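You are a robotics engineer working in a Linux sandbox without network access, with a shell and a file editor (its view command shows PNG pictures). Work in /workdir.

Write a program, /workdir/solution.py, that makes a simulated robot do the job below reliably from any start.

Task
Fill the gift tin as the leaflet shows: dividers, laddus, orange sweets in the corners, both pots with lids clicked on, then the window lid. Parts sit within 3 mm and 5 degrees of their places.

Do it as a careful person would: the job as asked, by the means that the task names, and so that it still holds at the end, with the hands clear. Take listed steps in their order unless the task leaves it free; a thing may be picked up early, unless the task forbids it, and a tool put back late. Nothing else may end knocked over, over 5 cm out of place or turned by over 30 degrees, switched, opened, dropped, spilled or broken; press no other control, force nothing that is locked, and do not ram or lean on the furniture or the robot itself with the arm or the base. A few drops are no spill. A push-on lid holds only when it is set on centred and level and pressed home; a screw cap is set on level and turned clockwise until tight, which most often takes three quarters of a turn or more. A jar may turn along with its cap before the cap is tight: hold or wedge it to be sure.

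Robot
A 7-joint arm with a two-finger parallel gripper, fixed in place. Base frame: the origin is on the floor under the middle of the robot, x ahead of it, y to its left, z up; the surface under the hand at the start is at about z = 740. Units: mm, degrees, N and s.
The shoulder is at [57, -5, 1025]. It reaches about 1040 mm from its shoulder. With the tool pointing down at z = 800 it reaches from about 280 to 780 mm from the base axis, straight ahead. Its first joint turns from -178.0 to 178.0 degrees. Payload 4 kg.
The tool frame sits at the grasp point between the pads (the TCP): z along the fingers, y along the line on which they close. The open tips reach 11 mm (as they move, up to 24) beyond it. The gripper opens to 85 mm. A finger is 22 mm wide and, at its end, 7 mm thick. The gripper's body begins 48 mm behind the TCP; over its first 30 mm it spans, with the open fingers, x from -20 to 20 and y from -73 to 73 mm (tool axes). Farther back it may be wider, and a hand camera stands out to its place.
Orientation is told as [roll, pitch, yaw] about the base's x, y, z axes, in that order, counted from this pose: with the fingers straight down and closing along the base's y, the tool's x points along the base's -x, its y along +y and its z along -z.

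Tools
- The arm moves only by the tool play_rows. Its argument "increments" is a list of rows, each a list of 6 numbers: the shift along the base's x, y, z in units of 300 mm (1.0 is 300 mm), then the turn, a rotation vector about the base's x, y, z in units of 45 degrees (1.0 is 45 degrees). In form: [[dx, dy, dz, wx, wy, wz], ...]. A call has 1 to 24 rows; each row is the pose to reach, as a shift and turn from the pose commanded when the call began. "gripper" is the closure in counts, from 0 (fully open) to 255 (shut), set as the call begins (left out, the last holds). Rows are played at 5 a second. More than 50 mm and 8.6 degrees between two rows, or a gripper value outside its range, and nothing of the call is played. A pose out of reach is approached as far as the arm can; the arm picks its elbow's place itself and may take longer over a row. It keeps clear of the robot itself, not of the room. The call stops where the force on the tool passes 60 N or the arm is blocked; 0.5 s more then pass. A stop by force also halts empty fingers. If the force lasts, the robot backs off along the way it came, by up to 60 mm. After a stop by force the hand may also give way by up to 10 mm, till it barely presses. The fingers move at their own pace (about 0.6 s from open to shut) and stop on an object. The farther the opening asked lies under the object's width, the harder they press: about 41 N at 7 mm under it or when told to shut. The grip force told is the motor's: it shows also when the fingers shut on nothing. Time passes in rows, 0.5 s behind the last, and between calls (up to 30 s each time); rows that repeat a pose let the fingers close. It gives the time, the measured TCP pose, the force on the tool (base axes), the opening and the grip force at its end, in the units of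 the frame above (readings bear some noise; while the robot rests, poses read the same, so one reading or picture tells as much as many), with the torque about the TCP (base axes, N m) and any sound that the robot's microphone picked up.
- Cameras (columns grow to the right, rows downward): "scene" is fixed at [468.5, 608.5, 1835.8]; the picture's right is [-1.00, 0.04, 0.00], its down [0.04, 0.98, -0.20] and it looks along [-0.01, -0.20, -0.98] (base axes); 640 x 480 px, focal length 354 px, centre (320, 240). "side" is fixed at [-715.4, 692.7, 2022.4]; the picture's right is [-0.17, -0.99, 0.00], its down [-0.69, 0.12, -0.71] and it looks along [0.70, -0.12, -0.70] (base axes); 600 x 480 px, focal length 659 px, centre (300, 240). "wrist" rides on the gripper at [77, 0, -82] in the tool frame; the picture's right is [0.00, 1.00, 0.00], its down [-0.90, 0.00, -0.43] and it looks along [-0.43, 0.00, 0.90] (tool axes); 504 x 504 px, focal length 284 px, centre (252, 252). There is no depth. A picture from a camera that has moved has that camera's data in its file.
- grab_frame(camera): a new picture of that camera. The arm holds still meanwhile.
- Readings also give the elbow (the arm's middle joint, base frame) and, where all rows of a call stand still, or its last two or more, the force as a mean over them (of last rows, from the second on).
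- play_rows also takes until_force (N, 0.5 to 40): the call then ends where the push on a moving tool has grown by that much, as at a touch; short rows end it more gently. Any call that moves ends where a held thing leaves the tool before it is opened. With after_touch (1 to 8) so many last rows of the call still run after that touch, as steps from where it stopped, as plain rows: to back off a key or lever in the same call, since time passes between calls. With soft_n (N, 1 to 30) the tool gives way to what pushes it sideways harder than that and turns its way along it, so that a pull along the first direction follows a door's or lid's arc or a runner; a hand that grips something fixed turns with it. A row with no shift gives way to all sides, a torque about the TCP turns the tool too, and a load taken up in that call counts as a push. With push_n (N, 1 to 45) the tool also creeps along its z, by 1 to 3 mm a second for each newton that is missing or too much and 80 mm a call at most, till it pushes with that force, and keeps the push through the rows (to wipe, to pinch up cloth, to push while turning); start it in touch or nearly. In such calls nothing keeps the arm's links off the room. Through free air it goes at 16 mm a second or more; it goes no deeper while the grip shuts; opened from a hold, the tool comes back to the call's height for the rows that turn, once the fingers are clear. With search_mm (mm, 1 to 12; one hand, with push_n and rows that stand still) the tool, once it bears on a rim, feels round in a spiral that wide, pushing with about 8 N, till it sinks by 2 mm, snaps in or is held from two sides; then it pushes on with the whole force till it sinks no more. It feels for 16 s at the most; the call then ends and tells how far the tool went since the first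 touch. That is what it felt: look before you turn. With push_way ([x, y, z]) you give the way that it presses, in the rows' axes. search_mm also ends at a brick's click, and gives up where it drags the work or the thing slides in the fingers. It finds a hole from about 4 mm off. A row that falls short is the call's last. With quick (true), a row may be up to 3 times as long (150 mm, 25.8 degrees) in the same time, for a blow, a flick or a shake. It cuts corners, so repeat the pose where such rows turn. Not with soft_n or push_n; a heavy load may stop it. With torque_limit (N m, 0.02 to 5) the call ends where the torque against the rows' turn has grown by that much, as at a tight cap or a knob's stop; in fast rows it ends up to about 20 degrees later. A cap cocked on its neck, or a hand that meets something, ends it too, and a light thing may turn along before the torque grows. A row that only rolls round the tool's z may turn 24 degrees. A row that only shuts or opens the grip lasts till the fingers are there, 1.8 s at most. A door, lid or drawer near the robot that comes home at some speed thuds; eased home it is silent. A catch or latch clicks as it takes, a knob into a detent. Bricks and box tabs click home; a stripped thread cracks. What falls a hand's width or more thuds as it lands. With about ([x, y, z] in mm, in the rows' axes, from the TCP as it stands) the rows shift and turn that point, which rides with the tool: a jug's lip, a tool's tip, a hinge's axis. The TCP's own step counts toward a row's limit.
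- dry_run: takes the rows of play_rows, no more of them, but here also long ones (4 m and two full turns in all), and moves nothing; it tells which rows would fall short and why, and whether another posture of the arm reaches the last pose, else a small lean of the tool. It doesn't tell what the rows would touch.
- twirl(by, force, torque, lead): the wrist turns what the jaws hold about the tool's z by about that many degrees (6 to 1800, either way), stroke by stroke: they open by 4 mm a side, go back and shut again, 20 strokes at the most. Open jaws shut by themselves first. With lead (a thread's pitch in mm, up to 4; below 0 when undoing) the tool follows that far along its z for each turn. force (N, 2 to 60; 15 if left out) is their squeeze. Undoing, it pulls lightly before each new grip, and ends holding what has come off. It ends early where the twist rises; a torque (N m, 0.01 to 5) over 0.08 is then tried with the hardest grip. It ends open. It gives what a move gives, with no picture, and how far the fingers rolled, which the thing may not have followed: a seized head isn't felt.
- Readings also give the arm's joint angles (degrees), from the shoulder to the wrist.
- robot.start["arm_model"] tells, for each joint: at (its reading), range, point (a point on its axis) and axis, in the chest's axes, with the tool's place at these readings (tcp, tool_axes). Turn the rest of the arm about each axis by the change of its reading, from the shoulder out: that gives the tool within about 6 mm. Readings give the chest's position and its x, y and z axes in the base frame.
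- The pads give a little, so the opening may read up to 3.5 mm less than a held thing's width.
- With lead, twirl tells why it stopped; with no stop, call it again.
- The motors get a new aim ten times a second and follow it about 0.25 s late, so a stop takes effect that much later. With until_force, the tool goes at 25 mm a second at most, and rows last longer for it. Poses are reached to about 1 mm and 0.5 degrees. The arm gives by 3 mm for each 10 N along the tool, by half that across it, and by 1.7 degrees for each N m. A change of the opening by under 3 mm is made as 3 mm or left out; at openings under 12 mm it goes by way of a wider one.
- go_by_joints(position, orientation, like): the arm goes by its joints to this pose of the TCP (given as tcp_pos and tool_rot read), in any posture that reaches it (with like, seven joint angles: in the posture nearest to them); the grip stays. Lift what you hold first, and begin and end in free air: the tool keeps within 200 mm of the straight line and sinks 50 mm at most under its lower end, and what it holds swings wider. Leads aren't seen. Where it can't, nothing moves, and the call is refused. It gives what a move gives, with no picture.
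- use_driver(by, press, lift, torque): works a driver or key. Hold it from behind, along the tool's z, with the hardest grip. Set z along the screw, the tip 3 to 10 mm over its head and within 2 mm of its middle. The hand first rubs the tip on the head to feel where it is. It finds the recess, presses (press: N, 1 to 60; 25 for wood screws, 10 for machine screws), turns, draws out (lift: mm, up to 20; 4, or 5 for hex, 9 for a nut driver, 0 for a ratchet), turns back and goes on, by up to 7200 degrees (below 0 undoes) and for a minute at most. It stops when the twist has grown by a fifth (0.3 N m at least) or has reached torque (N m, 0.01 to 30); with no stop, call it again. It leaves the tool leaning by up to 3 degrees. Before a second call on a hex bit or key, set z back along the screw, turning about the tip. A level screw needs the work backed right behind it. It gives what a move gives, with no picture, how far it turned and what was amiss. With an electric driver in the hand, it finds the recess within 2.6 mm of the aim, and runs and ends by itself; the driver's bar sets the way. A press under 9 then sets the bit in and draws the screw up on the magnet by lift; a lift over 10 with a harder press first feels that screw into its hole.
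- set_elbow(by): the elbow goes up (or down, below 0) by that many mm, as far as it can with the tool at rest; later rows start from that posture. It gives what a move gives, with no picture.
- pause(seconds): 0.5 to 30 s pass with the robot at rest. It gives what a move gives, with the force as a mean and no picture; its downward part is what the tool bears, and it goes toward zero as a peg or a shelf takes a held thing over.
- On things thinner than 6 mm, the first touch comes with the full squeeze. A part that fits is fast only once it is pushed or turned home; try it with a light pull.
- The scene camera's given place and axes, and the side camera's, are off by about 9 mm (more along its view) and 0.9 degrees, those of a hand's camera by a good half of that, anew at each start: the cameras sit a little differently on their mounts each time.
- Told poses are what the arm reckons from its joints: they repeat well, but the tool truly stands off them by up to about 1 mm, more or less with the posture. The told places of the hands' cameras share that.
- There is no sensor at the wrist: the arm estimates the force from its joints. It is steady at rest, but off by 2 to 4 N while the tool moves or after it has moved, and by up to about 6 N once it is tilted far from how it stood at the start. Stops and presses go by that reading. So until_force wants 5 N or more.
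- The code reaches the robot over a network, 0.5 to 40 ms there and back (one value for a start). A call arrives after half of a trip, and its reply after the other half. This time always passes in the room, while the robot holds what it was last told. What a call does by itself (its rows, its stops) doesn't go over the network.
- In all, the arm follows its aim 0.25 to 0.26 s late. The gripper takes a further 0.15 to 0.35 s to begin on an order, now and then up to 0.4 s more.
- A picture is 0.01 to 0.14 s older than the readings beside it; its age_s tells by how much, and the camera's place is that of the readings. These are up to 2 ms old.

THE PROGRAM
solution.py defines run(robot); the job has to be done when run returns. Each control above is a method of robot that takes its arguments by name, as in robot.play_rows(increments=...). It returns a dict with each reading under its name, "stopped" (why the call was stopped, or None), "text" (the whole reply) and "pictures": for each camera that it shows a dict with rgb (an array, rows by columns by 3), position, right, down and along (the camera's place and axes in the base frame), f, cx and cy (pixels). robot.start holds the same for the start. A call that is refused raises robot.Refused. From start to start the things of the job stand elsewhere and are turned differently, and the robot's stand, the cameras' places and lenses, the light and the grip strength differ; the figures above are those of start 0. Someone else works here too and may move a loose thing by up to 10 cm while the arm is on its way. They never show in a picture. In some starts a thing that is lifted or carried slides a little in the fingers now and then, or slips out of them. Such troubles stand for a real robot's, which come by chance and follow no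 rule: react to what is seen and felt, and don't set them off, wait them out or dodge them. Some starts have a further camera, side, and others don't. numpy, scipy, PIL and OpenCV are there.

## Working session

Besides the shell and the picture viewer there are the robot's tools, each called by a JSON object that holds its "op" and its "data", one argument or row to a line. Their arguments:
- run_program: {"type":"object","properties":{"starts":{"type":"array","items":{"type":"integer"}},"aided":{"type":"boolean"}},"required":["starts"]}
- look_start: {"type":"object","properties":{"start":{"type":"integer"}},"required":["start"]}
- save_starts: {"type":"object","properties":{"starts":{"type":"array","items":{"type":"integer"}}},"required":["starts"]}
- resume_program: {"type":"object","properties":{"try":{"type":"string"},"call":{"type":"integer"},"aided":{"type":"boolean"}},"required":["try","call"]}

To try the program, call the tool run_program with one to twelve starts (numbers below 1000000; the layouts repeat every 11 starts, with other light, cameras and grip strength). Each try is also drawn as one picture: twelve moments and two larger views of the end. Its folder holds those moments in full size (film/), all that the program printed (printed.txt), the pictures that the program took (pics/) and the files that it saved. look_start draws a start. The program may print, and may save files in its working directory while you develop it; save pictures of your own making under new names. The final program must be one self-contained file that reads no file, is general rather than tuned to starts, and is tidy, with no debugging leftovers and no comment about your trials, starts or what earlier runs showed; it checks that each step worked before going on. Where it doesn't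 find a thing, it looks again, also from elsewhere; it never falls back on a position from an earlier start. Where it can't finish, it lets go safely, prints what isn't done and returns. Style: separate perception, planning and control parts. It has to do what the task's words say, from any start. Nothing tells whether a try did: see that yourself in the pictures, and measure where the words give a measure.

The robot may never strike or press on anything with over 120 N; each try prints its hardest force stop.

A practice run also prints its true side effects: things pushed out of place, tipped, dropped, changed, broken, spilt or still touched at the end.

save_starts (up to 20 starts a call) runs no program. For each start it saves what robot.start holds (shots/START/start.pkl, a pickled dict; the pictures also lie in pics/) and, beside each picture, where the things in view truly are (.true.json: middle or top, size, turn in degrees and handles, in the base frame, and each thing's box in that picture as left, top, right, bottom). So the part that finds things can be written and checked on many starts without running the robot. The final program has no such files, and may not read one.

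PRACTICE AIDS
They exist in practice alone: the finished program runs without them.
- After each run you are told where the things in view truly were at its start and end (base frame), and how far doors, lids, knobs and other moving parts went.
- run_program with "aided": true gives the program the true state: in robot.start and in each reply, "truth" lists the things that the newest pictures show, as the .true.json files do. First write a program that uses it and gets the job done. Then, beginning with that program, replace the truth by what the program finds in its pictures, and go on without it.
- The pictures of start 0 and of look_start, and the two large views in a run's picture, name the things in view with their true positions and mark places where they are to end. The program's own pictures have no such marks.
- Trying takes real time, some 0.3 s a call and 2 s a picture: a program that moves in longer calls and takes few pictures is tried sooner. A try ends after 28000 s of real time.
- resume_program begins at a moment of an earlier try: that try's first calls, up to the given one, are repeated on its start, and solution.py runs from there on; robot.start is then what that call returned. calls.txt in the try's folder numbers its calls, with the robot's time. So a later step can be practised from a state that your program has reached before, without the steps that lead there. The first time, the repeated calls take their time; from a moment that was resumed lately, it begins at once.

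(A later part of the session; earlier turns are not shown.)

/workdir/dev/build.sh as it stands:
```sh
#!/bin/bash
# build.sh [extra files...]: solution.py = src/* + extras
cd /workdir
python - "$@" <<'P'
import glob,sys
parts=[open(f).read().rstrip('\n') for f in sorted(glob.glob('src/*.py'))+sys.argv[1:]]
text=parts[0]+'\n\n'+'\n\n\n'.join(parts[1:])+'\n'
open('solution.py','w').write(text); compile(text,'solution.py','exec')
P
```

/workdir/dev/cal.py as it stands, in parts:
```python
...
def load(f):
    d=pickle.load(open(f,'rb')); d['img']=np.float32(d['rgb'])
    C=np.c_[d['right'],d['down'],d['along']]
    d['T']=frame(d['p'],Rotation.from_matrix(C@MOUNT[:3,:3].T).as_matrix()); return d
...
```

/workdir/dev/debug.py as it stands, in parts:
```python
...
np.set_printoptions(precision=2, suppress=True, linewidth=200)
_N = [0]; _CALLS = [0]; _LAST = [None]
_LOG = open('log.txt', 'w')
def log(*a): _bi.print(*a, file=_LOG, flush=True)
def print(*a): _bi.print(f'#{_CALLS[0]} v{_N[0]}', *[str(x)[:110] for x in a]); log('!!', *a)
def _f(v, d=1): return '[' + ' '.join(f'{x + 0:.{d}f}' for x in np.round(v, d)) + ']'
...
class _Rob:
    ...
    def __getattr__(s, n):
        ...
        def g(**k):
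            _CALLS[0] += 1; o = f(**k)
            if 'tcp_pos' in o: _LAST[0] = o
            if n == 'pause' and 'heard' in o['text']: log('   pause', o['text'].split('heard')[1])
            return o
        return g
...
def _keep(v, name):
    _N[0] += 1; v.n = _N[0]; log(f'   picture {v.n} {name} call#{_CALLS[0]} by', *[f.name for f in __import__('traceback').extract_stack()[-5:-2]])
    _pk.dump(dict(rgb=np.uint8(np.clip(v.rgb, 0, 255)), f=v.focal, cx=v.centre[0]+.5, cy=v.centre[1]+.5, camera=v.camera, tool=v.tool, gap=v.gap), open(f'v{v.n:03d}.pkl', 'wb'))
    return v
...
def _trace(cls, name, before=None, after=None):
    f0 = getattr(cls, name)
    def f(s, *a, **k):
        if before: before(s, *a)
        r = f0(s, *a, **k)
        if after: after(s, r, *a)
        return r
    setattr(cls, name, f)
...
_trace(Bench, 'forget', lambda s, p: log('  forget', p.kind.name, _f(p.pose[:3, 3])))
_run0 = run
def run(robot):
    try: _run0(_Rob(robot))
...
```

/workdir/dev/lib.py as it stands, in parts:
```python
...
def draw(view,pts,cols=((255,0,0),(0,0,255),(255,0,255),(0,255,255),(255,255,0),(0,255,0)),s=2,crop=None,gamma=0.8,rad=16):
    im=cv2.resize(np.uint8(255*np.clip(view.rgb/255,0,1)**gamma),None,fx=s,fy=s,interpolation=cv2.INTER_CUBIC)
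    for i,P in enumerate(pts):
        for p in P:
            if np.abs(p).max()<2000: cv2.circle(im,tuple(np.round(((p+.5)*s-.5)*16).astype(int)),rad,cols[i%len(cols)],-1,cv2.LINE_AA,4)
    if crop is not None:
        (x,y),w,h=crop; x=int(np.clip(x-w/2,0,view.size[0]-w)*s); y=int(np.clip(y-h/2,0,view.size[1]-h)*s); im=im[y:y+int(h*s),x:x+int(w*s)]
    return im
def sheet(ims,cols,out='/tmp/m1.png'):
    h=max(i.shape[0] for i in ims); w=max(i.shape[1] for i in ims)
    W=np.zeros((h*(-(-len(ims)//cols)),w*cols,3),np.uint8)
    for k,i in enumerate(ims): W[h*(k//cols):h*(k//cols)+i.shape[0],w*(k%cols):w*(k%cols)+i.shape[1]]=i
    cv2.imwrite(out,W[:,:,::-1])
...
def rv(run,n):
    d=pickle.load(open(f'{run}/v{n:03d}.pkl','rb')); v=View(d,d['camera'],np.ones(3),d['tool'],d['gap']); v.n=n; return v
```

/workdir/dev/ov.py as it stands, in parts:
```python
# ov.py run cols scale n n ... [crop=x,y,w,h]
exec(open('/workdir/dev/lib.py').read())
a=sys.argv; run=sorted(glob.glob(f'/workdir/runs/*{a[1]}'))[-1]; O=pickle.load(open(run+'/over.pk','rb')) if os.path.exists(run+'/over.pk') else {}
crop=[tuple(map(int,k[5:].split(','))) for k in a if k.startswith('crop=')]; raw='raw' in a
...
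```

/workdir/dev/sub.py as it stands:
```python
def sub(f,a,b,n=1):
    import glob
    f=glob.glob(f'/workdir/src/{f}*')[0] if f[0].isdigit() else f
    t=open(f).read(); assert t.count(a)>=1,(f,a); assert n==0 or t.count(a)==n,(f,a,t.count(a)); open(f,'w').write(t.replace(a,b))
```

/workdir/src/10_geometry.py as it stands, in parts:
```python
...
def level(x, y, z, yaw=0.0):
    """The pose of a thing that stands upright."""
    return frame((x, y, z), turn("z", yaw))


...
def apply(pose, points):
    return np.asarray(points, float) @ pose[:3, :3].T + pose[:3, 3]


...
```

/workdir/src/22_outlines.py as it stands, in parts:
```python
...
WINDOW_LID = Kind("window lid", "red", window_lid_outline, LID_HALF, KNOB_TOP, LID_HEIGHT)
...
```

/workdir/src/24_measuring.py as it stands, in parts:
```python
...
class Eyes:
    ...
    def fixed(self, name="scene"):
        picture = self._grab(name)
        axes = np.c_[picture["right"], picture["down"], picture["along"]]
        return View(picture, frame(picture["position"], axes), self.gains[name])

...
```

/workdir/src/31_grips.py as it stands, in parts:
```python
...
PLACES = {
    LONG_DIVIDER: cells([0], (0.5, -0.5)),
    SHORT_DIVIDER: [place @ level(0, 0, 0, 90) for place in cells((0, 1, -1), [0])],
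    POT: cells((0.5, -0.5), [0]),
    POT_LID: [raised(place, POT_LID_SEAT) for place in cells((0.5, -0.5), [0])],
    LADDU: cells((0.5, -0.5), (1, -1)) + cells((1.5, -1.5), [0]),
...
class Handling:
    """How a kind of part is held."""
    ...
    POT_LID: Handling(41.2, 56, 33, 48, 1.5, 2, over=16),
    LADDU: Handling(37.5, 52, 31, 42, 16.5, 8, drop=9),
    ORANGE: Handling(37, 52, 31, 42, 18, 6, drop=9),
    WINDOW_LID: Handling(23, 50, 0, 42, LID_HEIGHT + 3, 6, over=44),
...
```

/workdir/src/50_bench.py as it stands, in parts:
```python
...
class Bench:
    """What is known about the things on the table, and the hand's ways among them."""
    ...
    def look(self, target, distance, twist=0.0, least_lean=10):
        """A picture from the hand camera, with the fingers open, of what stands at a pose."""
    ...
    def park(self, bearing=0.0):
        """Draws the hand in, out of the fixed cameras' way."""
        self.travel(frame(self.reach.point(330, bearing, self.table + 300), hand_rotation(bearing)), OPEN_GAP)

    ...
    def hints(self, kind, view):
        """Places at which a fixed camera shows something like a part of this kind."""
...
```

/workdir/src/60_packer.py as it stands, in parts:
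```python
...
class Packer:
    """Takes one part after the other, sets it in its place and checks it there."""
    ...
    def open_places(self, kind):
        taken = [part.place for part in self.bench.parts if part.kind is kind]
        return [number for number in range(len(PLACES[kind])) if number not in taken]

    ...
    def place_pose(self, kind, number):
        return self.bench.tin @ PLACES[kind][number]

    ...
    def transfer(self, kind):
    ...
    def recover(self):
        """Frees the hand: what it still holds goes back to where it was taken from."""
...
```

```bash
cd /workdir; python - <<'P'
exec(open('dev/sub.py').read())
sub('31','LADDU: Handling(37.5, 52, 31, 42, 16.5, 8, drop=9),','LADDU: Handling(36.5, 52, 28, 41, 19.5, 1.5, drop=9),')
sub('31','ORANGE: Handling(37, 52, 31, 42, 18, 6, drop=9),','ORANGE: Handling(36.5, 52, 28, 41, 19.5, 1.5, drop=9),')
sub('dev/debug.py',"            if 'tcp_pos' in o: _LAST[0] = o\n","            if 'tcp_pos' in o: _LAST[0] = o\n            if n == 'grab_frame': _TRUTH[0] = o.get('truth')\n")
sub('dev/debug.py',"_N = [0];","_TRUTH = [None]; _N = [0];")
sub('dev/debug.py',"tool=v.tool, gap=v.gap), open","tool=v.tool, gap=v.gap, truth=_TRUTH[0]), open")
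sub('dev/debug.py',"_run0 = run\n",'''def _truth_near(p):
    ts = [t for t in (_TRUTH[0] or []) if 'centre' in t]
    if not ts: return ''
    t = min(ts, key=lambda t: np.linalg.norm(np.array(t['centre']) - p))
    return f"{t['name']} {t['centre']} d{_f(np.array(t['centre']) - p)} yaw {t.get('yaw')} tilt {t.get('tilt')}"
def _held_truth(s, view):
    e = view.tool @ s.held; log('   TRUTH held', _truth_near(apply(e, [0, 0, {WINDOW_LID: 27}.get(s.part.kind, s.part.kind.height / 2)])))
_trace(Packer, 'measure_held', _held_truth)
def _placed_truth(s, part, number, view, tol):
    e = s.place_pose(part.kind, number); log('   TRUTH placed', _truth_near(apply(e, [0, 0, {WINDOW_LID: 27}.get(part.kind, part.kind.height / 2)])))
_trace(Packer, 'judge', _placed_truth)
def _save(s, k):
    b = s.bench; names = lambda k: k.name
    _pk.dump(dict(parts=[(p.kind.name, p.pose, p.place) for p in b.parts], fixtures={k.name: v for k, v in b.fixtures.items()}, table=b.table, tray_yaw=b.tray_yaw, mount=b.eyes.mount_error, aim=b.arm.aim, gap=b.arm.asked_gap), open(f'state_{_CALLS[0]}.pk', 'wb'))
_trace(Packer, 'transfer', _save)
_run0 = run
''')
sub('dev/lib.py',"v.n=n; return v","v.n=n; v.truth=d.get('truth'); return v")
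P
cat > dev/t4.py <<'P'
TOLERANCE=7
def _pack(self):
    for kind in PLACES:
        bad=0
        while self.open_places(kind) and bad<3:
            try: self.transfer(kind)
            except Mishap as m:
                print(f"{kind.name}: {m}."); bad+=1+2*('found' in str(m)); at=self.arm.pose
                self.recover()
                if 'left' in str(m):
                    self.bench.look(level(*at[:2,3],740),250); log('   TRUTH slip',[ (t['name'],t['centre'],t['tilt']) for t in _TRUTH[0] or [] if 'centre' in t and np.linalg.norm(np.array(t['centre'][:2])-at[:2,3])<110])
Packer.pack=_pack
def _places(self,kind):
    while self.missed_at: yield self.missed_at.pop()
    self.park(); yield from itertools.islice(self.hints(kind,self.eyes.fixed()),2)
Bench.places_to_search=_places
P
dev/build.sh dev/debug.py dev/t4.py
```

```text
(no output)
```

{"op": "run_program", "data": {
  "starts": [22,23,24,27,29,30],
  "aided": true
}}

```text
start 22: the program ran to its end; ended at 1537 s after 736 calls; force stops 0; side effects: none; picture: runs/012_start22/film.png
truly, at the start (base frame, mm): long divider middle [643.0, 304.0, 762.0], turned 33.0 degrees; long divider middle [658.0, 282.0, 762.0], turned 33.0 degrees; short divider middle [673.0, 259.0, 762.0], turned 33.0 degrees; short divider middle [687.0, 236.0, 762.0], turned 33.0 degrees; short divider middle [702.0, 214.0, 762.0], turned 33.0 degrees; rava laddu middle [134.0, 655.0, 762.0], turned -42.0 degrees; rava laddu middle [184.0, 609.0, 762.0], turned -42.0 degrees; rava laddu middle [233.0, 564.0, 762.0], turned -42.0 degrees; rava laddu middle [283.0, 519.0, 762.0], turned -42.0 degrees; rava laddu middle [180.0, 705.0, 762.0], turned -42.0 degrees; rava laddu middle [230.0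, 660.0, 762.0], turned -42.0 degrees; kesari sweet middle [279.0, 614.0, 762.0], turned -42.0 degrees; kesari sweet middle [328.0, 569.0, 762.0], turned -42.0 degrees; kesari sweet middle [226.0, 755.0, 762.0], turned -42.0 degrees; kesari sweet middle [276.0, 710.0, 762.0], turned -42.0 degrees; nut powder pot middle [325.0, 664.0, 760.0], turned -42.0 degrees
truly, at the end (base frame, mm): long divider middle [536.0, 467.0, 760.0], turned 135.0 degrees; long divider middle [500.0, 431.0, 760.0], turned 135.0 degrees; short divider middle [555.0, 413.0, 760.0], turned 45.0 degrees; short divider middle [482.0, 485.0, 760.0], turned 45.0 degrees; short divider middle [518.0, 449.0, 760.0], turned 45.0 degrees; rava laddu middle [502.0, 397.0, 768.0], turned -49.0 degrees; rava laddu middle [535.0, 362.0, 769.0], turned -176.0 degrees; rava laddu middle [231.0, 565.0, 762.0], turned -40.0 degrees; rava laddu middle [283.0, 519.0, 762.0], turned -42.0 degrees; rava laddu middle [466.0, 430.0, 768.0], turned -46.0 degrees; rava laddu middle [536.0, 504.0, 768.0], turned -44.0 degrees; kesari sweet middle [279.0, 614.0, 762.0], turned -42.0 degrees; kesari sweet middle [329.0, 569.0, 762.0], turned -42.0 degrees; kesari sweet middle [431.0, 469.0, 768.0], turned -46.0 degrees; kesari sweet middle [276.0, 711.0, 762.0], turned -43.0 degrees; nut powder pot middle [499.0, 467.0, 766.0], turned -40.0 degrees
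#78 v17 long divider: stopped in row 12: the held thing left the tool; the commanded pose is now the measured one.
#91 v21 long divider: no long divider was found.
#116 v24 short divider: a short divider sits 3.7 mm off its place.
#194 v33 short divider: a short divider sits 4.6 mm off its place.
#298 v38 short divider: it won't go into its place.
#455 v59 laddu: a laddu doesn't show in its place.
#475 v62 laddu: a laddu doesn't show in its place.
#511 v67 laddu: it won't go into its place.
#543 v72 orange sweet: the tin isn't where it was.
#558 v74 orange sweet: the tin isn't where it was.
#573 v76 orange sweet: the tin isn't where it was.
#644 v81 window lid: it won't go into its place.
#656 v82 window lid: stopped in row 5: the held thing left the tool; the commanded pose is now the measured one.
#730 v89 window lid: it won't go into its place.
#734 v89 The tin is filled and closed.

start 23: the program ran to its end; ended at 1514 s after 787 calls; force stops 0; side effects: none; picture: runs/012_start23/film.png
truly, at the start (base frame, mm): long divider middle [626.0, -321.0, 762.0], turned 5.0 degrees; long divider middle [628.0, -348.0, 762.0], turned 5.0 degrees; short divider middle [630.0, -375.0, 762.0], turned 5.0 degrees; short divider middle [632.0, -402.0, 762.0], turned 5.0 degrees; short divider middle [634.0, -429.0, 762.0], turned 5.0 degrees; rava laddu middle [614.0, 250.0, 762.0], turned -84.0 degrees; rava laddu middle [621.0, 184.0, 762.0], turned -84.0 degrees; rava laddu middle [629.0, 117.0, 762.0], turned -84.0 degrees; rava laddu middle [636.0, 51.0, 762.0], turned -84.0 degrees; rava laddu middle [681.0, 258.0, 762.0], turned -84.0 degrees; rava laddu middle [689.0, 191.0, 762.0], turned -84.0 degrees; kesari sweet middle [696.0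, 125.0, 762.0], turned -84.0 degrees; kesari sweet middle [704.0, 58.0, 762.0], turned -84.0 degrees; kesari sweet middle [749.0, 265.0, 762.0], turned -84.0 degrees; kesari sweet middle [756.0, 199.0, 762.0], turned -84.0 degrees; nut powder pot middle [764.0, 132.0, 760.0], turned -84.0 degrees
truly, at the end (base frame, mm): long divider middle [659.0, -149.0, 760.0], turned 90.0 degrees; long divider middle [608.0, -149.0, 760.0], turned -90.0 degrees; short divider middle [633.0, -200.0, 760.0], turned 0.0 degrees; short divider middle [634.0, -99.0, 760.0], turned 0.0 degrees; short divider middle [634.0, -149.0, 760.0], turned 0.0 degrees; rava laddu middle [614.0, 253.0, 762.0], turned -84.0 degrees; rava laddu middle [621.0, 184.0, 762.0], turned -84.0 degrees; rava laddu middle [629.0, 117.0, 762.0], turned -84.0 degrees; rava laddu middle [636.0, 51.0, 762.0], turned -84.0 degrees; rava laddu middle [583.0, -124.0, 768.0], turned -88.0 degrees; rava laddu middle [580.0, -175.0, 768.0], turned 75.0 degrees; kesari sweet middle [696.0, 125.0, 762.0], turned -84.0 degrees; kesari sweet middle [704.0, 58.0, 762.0], turned -84.0 degrees; kesari sweet middle [583.0, -73.0, 768.0], turned -91.0 degrees; kesari sweet middle [756.0, 198.0, 762.0], turned -84.0 degrees; nut powder pot middle [685.0, -518.0, 756.0], turned -94.0 degrees
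#100 v17 short divider: a short divider sits 4.6 mm off its place.
#283 v37 pot lid: it won't go into its place.
#356 v43 pot lid: it won't go into its place.
#431 v49 pot lid: it won't go into its place.
#453 v52 laddu: a laddu doesn't show in its place.
#472 v55 laddu: a laddu doesn't show in its place.
#509 v60 laddu: it won't go into its place.
#541 v65 orange sweet: the tin isn't where it was.
#556 v67 orange sweet: the tin isn't where it was.
#571 v69 orange sweet: the tin isn't where it was.
#640 v74 window lid: it won't go into its place.
#710 v79 window lid: it won't go into its place.
#781 v84 window lid: it won't go into its place.
#785 v84 The tin is filled and closed.

start 24: the program ran to its end; ended at 1358 s after 719 calls; force stops 0; side effects: none; picture: runs/012_start24/film.png
truly, at the start (base frame, mm): long divider middle [575.0, -389.0, 762.0], turned -1.0 degrees; long divider middle [575.0, -416.0, 762.0], turned -1.0 degrees; short divider middle [574.0, -443.0, 762.0], turned -1.0 degrees; short divider middle [574.0, -470.0, 762.0], turned -1.0 degrees; short divider middle [573.0, -497.0, 762.0], turned -1.0 degrees; rava laddu middle [590.0, 222.0, 762.0], turned -102.0 degrees; rava laddu middle [576.0, 157.0, 762.0], turned -102.0 degrees; rava laddu middle [562.0, 91.0, 762.0], turned -102.0 degrees; rava laddu middle [548.0, 26.0, 762.0], turned -102.0 degrees; rava laddu middle [656.0, 208.0, 762.0], turned -102.0 degrees; rava laddu middle [642.0, 143.0, 762.0], turned -102.0 degrees; kesari sweet middle [628.0, 77.0, 762.0], turned -102.0 degrees; kesari sweet middle [614.0, 12.0, 762.0], turned -102.0 degrees; kesari sweet middle [723.0, 194.0, 762.0], turned -102.0 degrees; kesari sweet middle [709.0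, 129.0, 762.0], turned -102.0 degrees; nut powder pot middle [695.0, 63.0, 760.0], turned -102.0 degrees
truly, at the end (base frame, mm): long divider middle [661.0, -202.0, 760.0], turned -90.0 degrees; long divider middle [610.0, -202.0, 760.0], turned -90.0 degrees; short divider middle [636.0, -252.0, 760.0], turned 0.0 degrees; short divider middle [636.0, -151.0, 760.0], turned 0.0 degrees; short divider middle [635.0, -201.0, 760.0], turned 0.0 degrees; rava laddu middle [687.0, -176.0, 768.0], turned -89.0 degrees; rava laddu middle [686.0, -227.0, 768.0], turned -90.0 degrees; rava laddu middle [636.0, -125.0, 768.0], turned -88.0 degrees; rava laddu middle [635.0, -280.0, 768.0], turned -89.0 degrees; rava laddu middle [583.0, -177.0, 768.0], turned -88.0 degrees; rava laddu middle [585.0, -228.0, 768.0], turned -87.0 degrees; kesari sweet middle [584.0, -279.0, 768.0], turned -90.0 degrees; kesari sweet middle [686.0, -279.0, 768.0], turned -88.0 degrees; kesari sweet middle [582.0, -126.0, 768.0], turned -89.0 degrees; kesari sweet middle [685.0, -126.0, 768.0], turned -89.0 degrees; nut powder pot middle [638.0, -173.0, 766.0], turned -88.0 degrees
#223 v36 pot lid: it won't go into its place.
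#262 v41 pot lid: it won't go into its place.
#301 v46 pot lid: it won't go into its place.
#329 v50 laddu: the fingers didn't get it.
#481 v76 orange sweet: stopped in row 5: the held thing left the tool; the commanded pose is now the measured one.
#572 v86 window lid: it won't go into its place.
#643 v91 window lid: it won't go into its place.
#713 v96 window lid: it won't go into its place.
#717 v96 The tin is filled and closed.

start 27: the program ran to its end; ended at 1675 s after 747 calls; force stops 0; side effects: none; picture: runs/012_start27/film.png
truly, at the start (base frame, mm): long divider middle [621.0, 180.0, 762.0], turned 30.0 degrees; long divider middle [635.0, 156.0, 762.0], turned 30.0 degrees; short divider middle [648.0, 133.0, 762.0], turned 30.0 degrees; short divider middle [662.0, 110.0, 762.0], turned 30.0 degrees; short divider middle [675.0, 86.0, 762.0], turned 30.0 degrees; rava laddu middle [190.0, 540.0, 762.0], turned -37.0 degrees; rava laddu middle [244.0, 500.0, 762.0], turned -37.0 degrees; rava laddu middle [297.0, 459.0, 762.0], turned -37.0 degrees; rava laddu middle [351.0, 419.0, 762.0], turned -37.0 degrees; rava laddu middle [231.0, 594.0, 762.0], turned -37.0 degrees; rava laddu middle [285.0, 554.0, 762.0], turned -37.0 degrees; kesari sweet middle [338.0, 514.0, 762.0], turned -37.0 degrees; kesari sweet middle [392.0, 473.0, 762.0], turned -37.0 degrees; kesari sweet middle [272.0, 648.0, 762.0], turned -37.0 degrees; kesari sweet middle [326.0, 608.0, 762.0], turned -37.0 degrees; nut powder pot middle [379.0, 568.0, 760.0], turned -37.0 degrees
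truly, at the end (base frame, mm): long divider middle [609.0, 396.0, 760.0], turned 135.0 degrees; long divider middle [572.0, 360.0, 760.0], turned 134.0 degrees; short divider middle [626.0, 342.0, 760.0], turned 44.0 degrees; short divider middle [555.0, 414.0, 760.0], turned 45.0 degrees; short divider middle [590.0, 378.0, 760.0], turned 45.0 degrees; rava laddu middle [572.0, 326.0, 768.0], turned -42.0 degrees; rava laddu middle [645.0, 397.0, 768.0], turned -46.0 degrees; rava laddu middle [536.0, 433.0, 768.0], turned -44.0 degrees; rava laddu middle [644.0, 323.0, 768.0], turned -49.0 degrees; rava laddu middle [536.0, 361.0, 768.0], turned -44.0 degrees; rava laddu middle [608.0, 433.0, 768.0], turned -45.0 degrees; kesari sweet middle [338.0, 514.0, 762.0], turned -37.0 degrees; kesari sweet middle [392.0, 473.0, 762.0], turned -37.0 degrees; kesari sweet middle [506.0, 399.0, 768.0], turned -103.0 degrees; kesari sweet middle [331.0, 617.0, 762.0], turned -40.0 degrees; nut powder pot middle [573.0, 396.0, 766.0], turned -44.0 degrees
#106 v19 short divider: a short divider sits 4.3 mm off its place.
#181 v28 short divider: a short divider sits 4.5 mm off its place.
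#209 v31 short divider: a short divider sits 4.7 mm off its place.
#410 v63 orange sweet: stopped in row 14: the held thing left the tool; the commanded pose is now the measured one.
#450 v69 orange sweet: it won't go into its place.
#494 v75 orange sweet: it won't go into its place.
#566 v80 window lid: it won't go into its place.
#644 v87 window lid: it won't go into its place.
#741 v94 window lid: it won't go into its place.
#745 v94 The tin is filled and closed.

start 29: the program ran to its end; ended at 1225 s after 654 calls; force stops 0; side effects: none; picture: runs/012_start29/film.png
truly, at the start (base frame, mm): long divider middle [623.0, -389.0, 762.0], turned -13.0 degrees; long divider middle [617.0, -415.0, 762.0], turned -13.0 degrees; short divider middle [611.0, -442.0, 762.0], turned -13.0 degrees; short divider middle [605.0, -468.0, 762.0], turned -13.0 degrees; short divider middle [599.0, -494.0, 762.0], turned -13.0 degrees; rava laddu middle [627.0, 235.0, 762.0], turned -110.0 degrees; rava laddu middle [604.0, 172.0, 762.0], turned -110.0 degrees; rava laddu middle [581.0, 109.0, 762.0], turned -110.0 degrees; rava laddu middle [558.0, 46.0, 762.0], turned -110.0 degrees; rava laddu middle [691.0, 211.0, 762.0], turned -110.0 degrees; rava laddu middle [668.0, 149.0, 762.0], turned -110.0 degrees; kesari sweet middle [645.0, 86.0, 762.0], turned -110.0 degrees; kesari sweet middle [622.0, 23.0, 762.0], turned -110.0 degrees; kesari sweet middle [755.0, 188.0, 762.0], turned -110.0 degrees; kesari sweet middle [732.0, 125.0, 762.0], turned -110.0 degrees; nut powder pot middle [709.0, 62.0, 760.0], turned -110.0 degrees
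truly, at the end (base frame, mm): long divider middle [623.0, -389.0, 762.0], turned -13.0 degrees; long divider middle [617.0, -415.0, 762.0], turned -13.0 degrees; short divider middle [611.0, -442.0, 762.0], turned -13.0 degrees; short divider middle [605.0, -468.0, 762.0], turned -13.0 degrees; short divider middle [684.0, -200.0, 760.0], turned 0.0 degrees; rava laddu middle [634.0, -226.0, 768.0], turned -89.0 degrees; rava laddu middle [734.0, -225.0, 768.0], turned -90.0 degrees; rava laddu middle [691.0, -124.0, 768.0], turned -87.0 degrees; rava laddu middle [559.0, 50.0, 762.0], turned -105.0 degrees; rava laddu middle [633.0, -175.0, 768.0], turned -92.0 degrees; rava laddu middle [735.0, -175.0, 768.0], turned -92.0 degrees; kesari sweet middle [632.0, -276.0, 768.0], turned -90.0 degrees; kesari sweet middle [735.0, -275.0, 768.0], turned -88.0 degrees; kesari sweet middle [634.0, -125.0, 768.0], turned -91.0 degrees; kesari sweet middle [734.0, -124.0, 768.0], turned -90.0 degrees; nut powder pot middle [680.0, -174.0, 766.0], turned -90.0 degrees
#30 v10 long divider: no long divider was found.
#55 v13 short divider: a short divider sits 4.7 mm off its place.
#80 v16 short divider: a short divider sits 3.6 mm off its place.
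#105 v19 short divider: a short divider sits 4.6 mm off its place.
#127 v23 pot: the fingers met something on the way down.
#289 v48 laddu: a laddu doesn't show in its place.
#325 v53 laddu: it won't go into its place.
#366 v58 laddu: it won't go into its place.
#506 v75 window lid: it won't go into its place.
#577 v80 window lid: it won't go into its place.
#648 v85 window lid: it won't go into its place.
#652 v85 The tin is filled and closed.

start 30: the program ran to its end; ended at 1148 s after 562 calls; force stops 0; side effects: none; picture: runs/012_start30/film.png
truly, at the start (base frame, mm): long divider middle [629.0, -301.0, 762.0], turned -4.0 degrees; long divider middle [627.0, -328.0, 762.0], turned -4.0 degrees; short divider middle [625.0, -355.0, 762.0], turned -4.0 degrees; short divider middle [623.0, -382.0, 762.0], turned -4.0 degrees; short divider middle [622.0, -409.0, 762.0], turned -4.0 degrees; rava laddu middle [505.0, 295.0, 762.0], turned -79.0 degrees; rava laddu middle [518.0, 229.0, 762.0], turned -79.0 degrees; rava laddu middle [530.0, 163.0, 762.0], turned -79.0 degrees; rava laddu middle [542.0, 97.0, 762.0], turned -79.0 degrees; rava laddu middle [572.0, 307.0, 762.0], turned -79.0 degrees; rava laddu middle [585.0, 241.0, 762.0], turned -79.0 degrees; kesari sweet middle [597.0, 175.0, 762.0], turned -79.0 degrees; kesari sweet middle [609.0, 109.0, 762.0], turned -79.0 degrees; kesari sweet middle [639.0, 319.0, 762.0], turned -79.0 degrees; kesari sweet middle [651.0, 254.0, 762.0], turned -79.0 degrees; nut powder pot middle [664.0, 188.0, 760.0], turned -79.0 degrees
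truly, at the end (base frame, mm): long divider middle [709.0, -101.0, 760.0], turned 90.0 degrees; long divider middle [658.0, -100.0, 760.0], turned 90.0 degrees; short divider middle [625.0, -355.0, 762.0], turned -4.0 degrees; short divider middle [623.0, -382.0, 762.0], turned -4.0 degrees; short divider middle [684.0, -101.0, 760.0], turned 0.0 degrees; rava laddu middle [513.0, -127.0, 759.0], turned -149.0 degrees; rava laddu middle [518.0, 229.0, 762.0], turned -79.0 degrees; rava laddu middle [530.0, 163.0, 762.0], turned -79.0 degrees; rava laddu middle [542.0, 97.0, 762.0], turned -79.0 degrees; rava laddu middle [636.0, -74.0, 768.0], turned -91.0 degrees; rava laddu middle [626.0, -178.0, 768.0], turned -176.0 degrees; kesari sweet middle [610.0, 182.0, 762.0], turned -72.0 degrees; kesari sweet middle [609.0, 109.0, 762.0], turned -79.0 degrees; kesari sweet middle [633.0, -21.0, 768.0], turned -88.0 degrees; kesari sweet middle [612.0, 312.0, 762.0], turned -82.0 degrees; nut powder pot middle [684.0, -75.0, 766.0], turned -89.0 degrees
#107 v19 short divider: a short divider sits 3.4 mm off its place.
#132 v22 short divider: a short divider sits 3.8 mm off its place.
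#160 v25 short divider: a short divider sits 3.8 mm off its place.
#265 v40 laddu: a laddu doesn't show in its place.
#285 v43 laddu: a laddu doesn't show in its place.
#305 v46 laddu: a laddu doesn't show in its place.
#320 v48 orange sweet: stopped in row 5: the held thing left the tool; the commanded pose is now the measured one.
#331 v50 orange sweet: the fingers didn't get it.
#340 v51 orange sweet: stopped in row 5: the held thing left the tool; the commanded pose is now the measured one.
#410 v57 window lid: it won't go into its place.
#479 v62 window lid: it won't go into its place.
#556 v69 window lid: it won't go into its place.
#560 v69 The tin is filled and closed.
```

```bash
cd /workdir; cat > dev/lg.sh <<'P'
#!/bin/bash
# lg.sh run pattern [before] [after]
grep -v '\.fit' /workdir/runs/$1/log.txt | grep -v '   picture' | sed 's/ q\[[^]]*\]//; s/ at \[.*\] -\?[0-9.]*$//; s/; the commanded pose is now the measured one//; s/ 0\.0 0\.0 0\.0\]/]/' | cut -c1-${W:-150} | grep -E -B${3:-0} -A${4:-0} -- "$2"
P
chmod +x dev/lg.sh; for s in 22 27 30; do dev/lg.sh 012_start$s 'short divider sits' 2 | grep -v '^--' | head -6; done; echo; for s in 22 24 27 30; do echo == $s; W=330 dev/lg.sh 012_start$s '#.*left the tool|TRUTH slip'; done
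```

```text
   TRUTH placed short divider [520.0, 449.0, 760.0] d[-0.5 0.0 0.3] yaw 45.0 tilt 0
   fit short divider v24 x[0.4 0.1 3.6 0.0 0.0 -0.1] 84/88 c0.72
!! short divider: a short divider sits 3.7 mm off its place.
   TRUTH placed short divider [558.0, 413.0, 760.0] d[0.8 -0.2 0.3] yaw 45.0 tilt 0
   fit short divider v33 x[-0.5 0.4 4.5 0.0 0.0 -0.1] 86/88 c0.66
!! short divider: a short divider sits 4.6 mm off its place.
   TRUTH placed short divider [592.0, 379.0, 760.0] d[0.7 0.3 0.2] yaw 45.0 tilt 0
   fit short divider v19 x[-0.3 0.0 4.3 0.0 0.0 0.3] 86/88 c0.79
!! short divider: a short divider sits 4.3 mm off its place.
   TRUTH placed short divider [628.0, 343.0, 760.0] d[0.5 0.5 0.2] yaw 45.0 tilt 0
   fit short divider v28 x[-0.5 0.4 4.4 0.0 0.0 0.2] 83/88 c0.62
!! short divider: a short divider sits 4.5 mm off its place.
   TRUTH placed short divider [686.0, -101.0, 760.0] d[0.2 -0.9 0.6] yaw -1.0 tilt 0
   fit short divider v19 x[0.1 -0.1 3.4 0.0 0.0 -0.4] 84/88 c0.61
!! short divider: a short divider sits 3.4 mm off its place.
   TRUTH placed short divider [686.0, -101.0, 760.0] d[0.2 -0.6 0.6] yaw 0.0 tilt 0
   fit short divider v22 x[-0.1 0.0 3.8 0.0 0.0 -0.1] 86/88 c0.66
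!! short divider: a short divider sits 3.8 mm off its place.

== 22
   #78 n=17 z=796.6 e[-1.4 0.0 0.0 -0.4 -0.2 -0.1] F[0 0 2] gap 0.0/0 g24 stopped in row 12: the held thing left the tool
--
   TRUTH slip [('long divider', [539.0, 467.0, 760.0], 0), ('long divider', [502.0, 432.0, 760.0], 0)]
--
   #656 n=5 z=871.2 e[0.5 0.2 -0.4 -0.1 -0.1 -0.1] F[-2 0 0] gap 0.0/0 g25 stopped in row 5: the held thing left the tool
--
   TRUTH slip []
== 24
   #481 n=5 z=844.5 e[0.1 -0.1 -0.2] F[1 0 1] gap 27.6/28 g0 stopped in row 5: the held thing left the tool
--
   TRUTH slip [('kesari sweet', [613.0, 11.0, 762.0], 0)]
== 27
   #410 n=14 z=824.7 e[0.1 -0.8 2.5 0.0 0.3 0.0] F[-2 -1 1] gap 25.1/28 g0 stopped in row 14: the held thing left the tool
--
   TRUTH slip [('long divider', [610.0, 397.0, 760.0], 0), ('long divider', [574.0, 361.0, 760.0], 2), ('short divider', [556.0, 415.0, 760.0], 0), ('short divider', [592.0, 379.0, 760.0], 0), ('rava laddu', [574.0, 326.0, 768.0], 0), ('rava laddu', [537.0, 433.0, 768.0], 0), ('rava laddu', [537.0, 361.0, 768.0], 0), ('kesari sw
== 30
   #320 n=5 z=819.6 e[0.1 0.0 -0.2 -0.1 0.1 0.0] F[-1 1 0] gap 26.9/28 g0 stopped in row 5: the held thing left the tool
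--
   TRUTH slip [('long divider', [709.0, -101.0, 760.0], 0), ('long divider', [658.0, -101.0, 760.0], 0), ('short divider', [683.0, -101.0, 760.0], 0), ('rava laddu', [636.0, -74.0, 768.0], 0), ('kesari sweet', [633.0, -22.0, 768.0], 0), ('nut powder pot', [684.0, -76.0, 766.0], 0)]
--
   #340 n=5 z=843.7 e[0.3 -0.1 -0.1] F[-2 -1 0] gap 25.9/28 g0 stopped in row 5: the held thing left the tool
--
   TRUTH slip [('rava laddu', [518.0, 229.0, 762.0], 0), ('rava laddu', [530.0, 163.0, 762.0], 0), ('rava laddu', [542.0, 97.0, 762.0], 0), ('kesari sweet', [610.0, 182.0, 762.0], 0), ('kesari sweet', [609.0, 109.0, 762.0], 0)]
```

```bash
cd /workdir; for s in 22 23 24 27 29 30; do grep 'TRUTH held' runs/012_start$s/log.txt | sed 's/\[[0-9., -]*\] d/d/; s/   TRUTH held //; s/yaw [-0-9.]* //' | awk -v s=$s '{gsub(/[\[\]]/," "); n=NF; t=$n; dz=$(n-2); dy=$(n-3); dx=$(n-4); if (t>2 || dz>1.8|| dz<-1.8 || dx>2.6||dx<-2.6||dy>2.6||dy<-2.6) print s, NR, $0}' ; done | cut -c1-70 | awk 'NR<70'
```

```text
22 4 short divider d -0.1 -0.9 -4.8  tilt 0
22 7 short divider d 0.1 0.3 -4.0  tilt 0
22 8 short divider d 0.7 0.9 -1.9  tilt 8
22 9 short divider d 0.7 0.3 -1.6  tilt 8
22 10 short divider d 0.2 0.0 -2.3  tilt 8
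22 12 short divider d -18.0 18.0 -35.5  tilt 0
22 13 nut powder pot d -0.2 0.0 -30.7  tilt 0
22 14 short divider d 17.4 -18.5 -36.6  tilt 0
22 20 rava laddu d 0.1 0.6 14.9  tilt 1
22 21 rava laddu d 0.7 0.7 15.5  tilt 1
22 22 rava laddu d 1.1 0.5 15.5  tilt 1
22 24 nut powder pot d -19.8 17.9 -57.7  tilt 0
22 25 short divider d -0.8 1.2 -63.5  tilt 0
22 26 nut powder pot d -19.0 18.6 -57.8  tilt 0
22 27 nut powder pot d -19.0 18.3 -58.5  tilt 0
22 28 nut powder pot d -18.3 18.9 -59.3  tilt 0
22 29 nut powder pot d -19.6 18.3 -57.7  tilt 0
22 30 nut powder pot d -19.2 18.6 -57.8  tilt 0
22 31 nut powder pot d -18.7 18.8 -57.6  tilt 0
23 4 short divider d 0.3 0.0 -3.8  tilt 0
23 8 short divider d 0.0 25.1 -34.7  tilt 0
23 9 nut powder pot d 0.1 3.0 -30.4  tilt 0
23 10 nut powder pot d 0.0 1.6 -30.4  tilt 0
23 11 nut powder pot d -0.1 2.1 -29.7  tilt 0
23 12 nut powder pot d -2.3 1.4 2.8  tilt 9
23 13 short divider d -1.2 -25.1 -36.5  tilt 0
23 14 short divider d -1.2 -25.1 -35.1  tilt 0
23 15 short divider d -2.1 -25.1 -36.3  tilt 0
23 16 short divider d -1.7 -25.4 -36.6  tilt 0
23 17 short divider d -1.9 25.5 -36.0  tilt 0
23 18 short divider d -1.0 -25.4 -36.4  tilt 0
23 19 short divider d -1.9 -25.5 -36.7  tilt 0
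23 20 short divider d -1.7 -25.4 -36.2  tilt 0
23 24 rava laddu d 0.4 -3.6 -30.3  tilt 0
23 25 rava laddu d 0.1 -1.1 -30.0  tilt 0
23 26 rava laddu d -0.3 -0.9 -30.1  tilt 0
23 28 short divider d -0.1 -1.1 -64.0  tilt 0
23 29 short divider d -0.2 -0.8 -63.5  tilt 0
23 30 short divider d -0.1 -1.9 -63.5  tilt 0
23 31 short divider d -0.9 -0.9 -64.0  tilt 0
23 32 short divider d -0.3 -0.1 -64.3  tilt 0
23 33 short divider d -0.4 -0.6 -63.4  tilt 0
23 34 short divider d -0.7 -1.1 -63.9  tilt 0
23 35 short divider d 0.2 -0.3 -63.6  tilt 0
23 36 short divider d -0.5 -0.1 -64.4  tilt 0
23 37 short divider d -0.5 -0.9 -63.8  tilt 0
23 38 short divider d -0.1 0.5 -63.7  tilt 0
23 39 short divider d -0.1 -1.3 -63.7  tilt 0
24 7 short divider d 0.5 -25.1 -36.5  tilt 0
24 8 nut powder pot d 0.7 5.0 -31.7  tilt 0
24 9 nut powder pot d 0.7 3.9 -31.0  tilt 0
24 10 nut powder pot d 1.0 4.0 -31.2  tilt 0
24 11 nut powder pot d 1.0 4.6 -31.1  tilt 0
24 12 nut powder pot d 0.9 4.4 -29.8  tilt 0
24 13 nut powder pot d 1.6 4.1 -30.6  tilt 0
24 14 nut powder pot d 2.0 4.3 -31.1  tilt 0
24 15 nut powder pot d 1.8 4.7 -30.8  tilt 0
24 16 nut powder pot d 1.4 4.0 -30.7  tilt 0
24 17 nut powder pot d 2.9 4.7 -30.6  tilt 0
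24 18 nut powder pot d 2.6 4.1 -30.9  tilt 0
24 19 nut powder pot d 3.0 3.4 -31.2  tilt 0
24 21 rava laddu d 0.0 0.4 -2.9  tilt 1
24 24 rava laddu d -0.4 0.3 -7.1  tilt 10
24 25 rava laddu d 0.0 1.0 -7.2  tilt 10
24 31 short divider d -0.4 1.0 -64.7  tilt 0
24 32 short divider d -1.4 1.0 -64.2  tilt 0
24 33 short divider d -0.7 0.1 -64.8  tilt 0
24 34 short divider d -0.8 0.3 -64.8  tilt 0
24 35 short divider d -0.8 -0.2 -64.9  tilt 0
```

```bash
cd /workdir; for s in 22 23 24 27 29 30; do python - $s <<'P'
import re,sys
s=sys.argv[1]; t=open(f'/workdir/runs/012_start{s}/log.txt').read()
for blk in t.split('=====')[1:]:
    h=blk.split('\n')[0]
    if 'laddu' not in h and 'orange' not in h: continue
    g=[m for m in re.findall(r'gap ([\d.]+)/28 g(\d+)',blk)]
    lean=re.findall(r'lean (\S+)',blk)
    held=re.findall(r'TRUTH held (?:rava|kesari).*? d(\[.*?\]).*tilt (\S+)',blk); pl=re.findall(r'TRUTH placed (?:rava|kesari).*? d(\[.*?\]).*tilt (\S+)',blk)
    fit=re.findall(r'\n   fit (?:laddu|orange sweet) v\d+ x\[(\S+ \S+) .*?\] (\S+) c(\S+)',blk)
    print(s,h.split()[0][:3],'L'+(lean[-1] if lean else ''),'gaps',' '.join(dict.fromkeys(a for a,b in g)),'| held',*(held[:1] and held[0]),'| placed',*(pl[:1] and pl[0]),'| fit',*(fit[-1] if pl and fit else ''))
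P
done
```

```text
22 lad L3 gaps 36.0 | held [0.3 0.0 -0.7] 0 | placed [0.5 -1.6 -0.7] 0 | fit -1.2 0.8 34/48 0.27
22 lad L0 gaps 36.3 | held [0.8 0.6 0.7] 0 | placed [0.8 0.1 -0.7] 0 | fit -0.4 -0.1 42/48 0.98
22 lad L0 gaps 36.0 | held [0.2 -0.2 -0.8] 0 | placed [0.3 1.3 -0.7] 0 | fit 0.3 -1.1 29/48 0.19
22 lad L0 gaps 36.0 37.3 36.3 | held [0.0 -0.2 -0.7] 0 | placed [0.2 2.5 -0.7] 0 | fit 1.5 -2.3 15/48 0.00
22 lad L0 gaps 36.0 37.0 | held [-0.1 0.8 -0.8] 1 | placed | fit
22 ora L15 gaps 36.0 | held [0.2 -0.7 -0.5] 0 | placed [0.6 -0.3 -0.2] 0 | fit -0.9 0.1 33/48 1.00
22 ora L9 gaps 36.3 | held | placed | fit
22 ora L9 gaps 36.3 | held | placed | fit
22 ora L9 gaps 36.3 | held | placed | fit
23 lad L0 gaps 36.0 | held [-0.2 -0.3 -0.2] 0 | placed [-0.1 -0.2 0.7] 0 | fit 0.0 0.4 28/48 0.16
23 lad L0 gaps 36.8 37.6 37.1 | held [0.1 -0.9 -0.4] 1 | placed [3.2 -1.4 -0.3] 0 | fit -0.7 -2.7 9/48 0.08
23 lad L0 gaps 36.0 36.5 37.1 | held [-0.1 -0.7 -0.5] 1 | placed | fit
23 ora L9 gaps 36.0 | held [-0.4 -0.5 -0.1] 0 | placed [-0.9 -1.3 0.2] 0 | fit -1.1 0.9 29/48 0.94
23 ora L6 gaps 36.5 | held | placed | fit
23 ora L6 gaps 36.5 | held | placed | fit
23 ora L6 gaps 36.5 | held | placed | fit
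24 lad L0 gaps 36.0 | held [-0.1 -0.1 -1.6] 0 | placed [-0.2 -0.3 -1.2] 0 | fit -0.3 0.7 33/48 0.15
24 lad L0 gaps 28.0 | held | placed | fit
24 lad L0 gaps 36.0 35.6 | held [0.0 0.4 -2.9] 1 | placed [0.6 0.6 -1.2] 0 | fit -0.2 0.1 32/48 0.94
24 lad L0 gaps 36.8 | held [0.4 0.7 -0.4] 1 | placed [-0.3 -0.5 -1.2] 0 | fit -0.4 -0.1 31/48 0.21
24 lad L0 gaps 36.8 | held [-0.5 0.5 -1.2] 0 | placed [-0.6 0.6 -1.2] 0 | fit 0.1 1.5 25/48 0.89
24 lad L0 gaps 36.4 32.8 | held [-0.4 0.3 -7.1] 10 | placed [1.9 -0.1 -1.2] 0 | fit -1.0 -1.4 38/48 0.85
24 lad L0 gaps 36.4 | held [-0.8 0.6 -1.2] 0 | placed [-0.4 -1.3 -1.2] 0 | fit -1.7 0.5 39/48 0.93
24 ora L0 gaps 36.8 | held [-0.3 -0.2 -0.9] 0 | placed [-0.4 1.6 -0.7] 0 | fit 1.1 0.8 25/48 0.75
24 ora L0 gaps 36.4 | held [-0.5 0.0 0.1] 0 | placed [-0.2 -0.5 -0.7] 0 | fit -0.3 0.7 27/48 0.89
24 ora L0 gaps 36.8 | held [-0.5 0.0 -0.8] 0 | placed [-0.2 0.9 -0.7] 0 | fit 0.3 0.7 28/48 0.87
24 ora L0 gaps 36.8 27.6 | held | placed | fit
24 ora L0 gaps 36.8 | held [-0.4 0.1 -0.8] 0 | placed [-1.5 0.9 -0.7] 0 | fit 0.1 1.3 28/48 0.90
27 lad L0 gaps 36.1 | held [-0.3 0.5 -1.1] 0 | placed [-0.2 0.4 -0.8] 0 | fit 0.2 0.1 32/48 0.24
27 lad L3 gaps 36.1 | held [-0.1 0.0 -0.8] 0 | placed [-0.5 0.3 -0.8] 0 | fit 0.5 0.3 32/48 0.98
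27 lad L0 gaps 36.1 | held [0.2 0.5 -1.0] 0 | placed [0.7 1.3 -0.8] 0 | fit 1.0 -1.2 31/48 0.16
27 lad L3 gaps 36.1 | held [0.3 0.0 -1.1] 0 | placed [0.7 1.3 -0.8] 0 | fit 0.0 -0.7 33/48 0.99
27 lad L0 gaps 36.5 | held [0.7 0.4 -0.7] 0 | placed [0.2 -0.1 -0.8] 0 | fit -0.7 0.5 47/48 0.92
27 lad L0 gaps 36.1 | held [-0.3 0.3 -0.7] 0 | placed [-0.5 -0.9 -0.8] 0 | fit -0.8 0.4 41/48 0.89
27 ora L0 gaps 36.1 25.1 | held | placed | fit
27 ora L0 gaps 36.9 37.2 37.6 | held [0.2 -0.3 0.4] 2 | placed | fit
27 ora L0 gaps 36.9 37.2 | held [0.6 -0.4 0.4] 1 | placed | fit
29 lad L0 gaps 36.0 | held [0.4 0.8 0.0] 0 | placed [0.5 0.2 1.0] 0 | fit -1.4 1.0 32/48 0.28
29 lad L0 gaps 36.0 | held [1.6 1.1 0.1] 1 | placed [0.4 -0.4 0.0] 0 | fit -1.7 0.0 40/48 0.80
29 lad L0 gaps 36.4 | held [0.9 0.6 -0.2] 0 | placed [0.4 -0.5 0.0] 0 | fit -1.3 0.6 25/48 0.34
29 lad L6 gaps 36.0 | held [1.5 0.2 -0.3] 0 | placed [-0.9 0.2 0.0] 0 | fit 0.9 1.4 43/48 0.81
29 lad L0 gaps 36.4 | held [0.5 1.2 -0.3] 0 | placed [1.4 1.0 0.0] 0 | fit -0.5 -0.6 20/48 0.94
29 lad L0 gaps 36.4 36.8 37.2 | held [1.0 0.6 0.3] 0 | placed | fit
29 lad L0 gaps 36.8 37.2 | held [1.2 0.3 0.1] 1 | placed | fit
29 ora L6 gaps 36.0 | held [0.5 0.7 0.2] 0 | placed [0.1 -0.8 0.5] 0 | fit -1.6 0.4 28/48 0.98
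29 ora L0 gaps 36.0 | held [0.3 1.4 0.8] 0 | placed [-1.3 0.3 0.5] 0 | fit -0.3 1.7 26/48 0.94
29 ora L0 gaps 36.8 | held [0.7 0.1 0.7] 0 | placed [-0.8 1.2 0.5] 0 | fit 0.6 1.5 25/48 0.82
29 ora L6 gaps 36.0 | held [0.1 0.3 0.9] 0 | placed [0.7 1.3 0.5] 0 | fit 1.3 0.5 29/48 1.00
30 lad L0 gaps 36.0 | held [0.6 -0.3 -0.6] 0 | placed [1.0 0.1 -0.4] 0 | fit 0.1 -0.8 24/48 0.56
30 lad L0 gaps 36.0 36.5 36.8 | held [-0.1 -0.8 -0.3] 1 | placed [3.1 0.0 -0.4] 0 | fit -0.3 -3.3 3/48 0.07
30 lad L0 gaps 36.0 36.5 37.1 | held [0.6 0.2 -0.4] 1 | placed [3.2 1.0 -0.4] 0 | fit -1.3 -7.2 4/48 0.00
30 ora L0 gaps 36.0 26.9 | held [-0.8 -0.8 0.3] 0 | placed | fit
30 ora L0 gaps 28.0 | held | placed | fit
30 ora L0 gaps 36.0 25.9 | held | placed | fit
```

```bash
cd /workdir; dev/lg.sh 012_start24 '===== pot 1' 0 42 | cut -c1-140 | grep -v -E 'until=7|n=1 |TRUTH held'; python - <<'P'
exec(open('/workdir/dev/lib.py').read())
ims=[]
for s,n in ((23,52),(22,59),(23,64),(22,72),(29,5),(24,33),(24,34),(24,83)):
    run=f'runs/012_start{s}'; O=pickle.load(open(run+'/over.pk','rb'))
    im=draw(rv(run,n),[o[0] for o in O.get(n,[])],s=1,rad=10).copy(); cv2.putText(im,f'{s}/{n}',(4,20),0,.7,(255,255,255),2); ims.append(im)
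sheet(ims,4)
P
```

```text
===== pot 1 t=357
  plan 2.0 at [680.9 -2.7 744.6] lean 0 twist -12 spin 0 side -90 stretch 625
   #173 n=5 z=845.5 e[-0.5 -1.0 -0.4 -0.1 0.0 -0.3] F[0 -1 2] gap 84.8/85 g0 
   fit pot v29 x[0.4 -0.2 0.0] 80/96 c1.00
  plan 2.0 at [681.1 -2.4 744.6] lean 0 twist -12 spin 0 side -90 stretch 625
   #178 n=3 z=786.0 e[-0.2 0.1 0.1 0.1 0.0 0.0] F[0 1 2] gap 40.0/33 g21 
   #179 n=5 z=844.1 e[0.0 0.2 0.1] F[1 1 0] gap 40.0/33 g21 
   #180 n=11 z=821.4 e[0.2 -0.1 -0.2 -0.2 0.0 0.1] F[1 0 2] gap 40.0/33 g21 
   fit rim v30 x[0.2 -0.4 0.0] 94/98 c0.00
   fit pot v30 x[0.0 0.4 -0.3] 71/84 c1.00
   #184 n=11 until=6 z=793.4 e[0.2 0.1 0.1 0.3 0.0 0.1] F[1 0 2] gap 40.0/33 g21 
  lower True [0.2 0.1 1.8 0.3 0.0 0.1]
   #185 n=3 z=793.5 e[0.1 0.0 0.1 0.2 0.0 0.0] F[1 0 3] gap 44.8/45 g0 
   #186 n=3 z=827.3 e[0.3 -0.2 0.5 0.1 -0.1 0.0] F[1 1 -1] gap 44.8/45 g0 
   fit rim v31 x[-0.1 0.6 0.0 0.0 0.0 -0.1] 132/149 c0.00
   TRUTH placed short divider [637.0, -252.0, 760.0] d[1.1 -25.3 -6.2] yaw 0.0 tilt 0
   fit pot v31 x[0.5 -0.2 0.0] 94/96 c1.00
===== pot lid 0 t=380
  plan 14.7 at [907.1 -262.8 740.6] lean 36 twist -10 spin 0 side -105 stretch 702
   #190 n=12 z=826.1 e[0.5 -0.4 -0.3 0.0 -0.1 -0.3] F[-3 -1 -1] gap 84.8/85 g0 
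   fit pot lid v32 x[0.1 0.9 0.0] 48/48 c0.76
  plan 14.7 at [906.2 -262.5 740.6] lean 36 twist -10 spin 0 side -105 stretch 702
   #193 n=5 z=811.2 e[0.1 0.3 -0.2 0.0 -0.1 -0.2] F[-1 0 -1] gap 56.8/56 g0 
   #195 n=3 z=767.8 e[0.0 0.4 1.5 0.0 -0.1 0.2] F[0 1 0] gap 41.2/33 g28 
   #196 n=5 z=828.0 e[-0.2 -0.4 -1.9 0.1 0.1 0.1] F[-2 0 -3] gap 41.2/33 g28 
   #197 n=12 z=820.3 e[-0.2 -0.5 0.3 -0.2 0.2 -0.2] F[-2 0 -1] gap 41.2/33 g28 
   fit rim v33 x[-0.2 -0.2 0.0] 95/97 c0.00
   fit pot lid v33 x[-0.2 -0.2 -0.8] 30/38 c0.71
   #201 n=13 until=6.0 z=809.6 e[0.3 0.1 9.6 -0.1 0.1 -0.1] F[-3 0 0] gap 41.2/33 g27 stopped in row 10: touch
  click_on False [0.3 0.1 5.6 -0.1 0.1 -0.1]
   #202 n=2 z=814.3 e[-0.1 0.2 -0.3] F[-2 -1 -2] gap 41.2/33 g28 
   #203 n=2 z=829.7 e[-0.4 -0.9 -0.2 -0.1 0.0 -0.1] F[-2 1 -3] gap 41.2/33 g28 
   #204 n=5 z=819.9 e[0.1 0.6 -0.1 -0.2 0.2 -0.2] F[-3 2 -1] gap 41.2/33 g28 
   fit rim v34 x[0.5 -0.1 0.0] 93/95 c0.00
```

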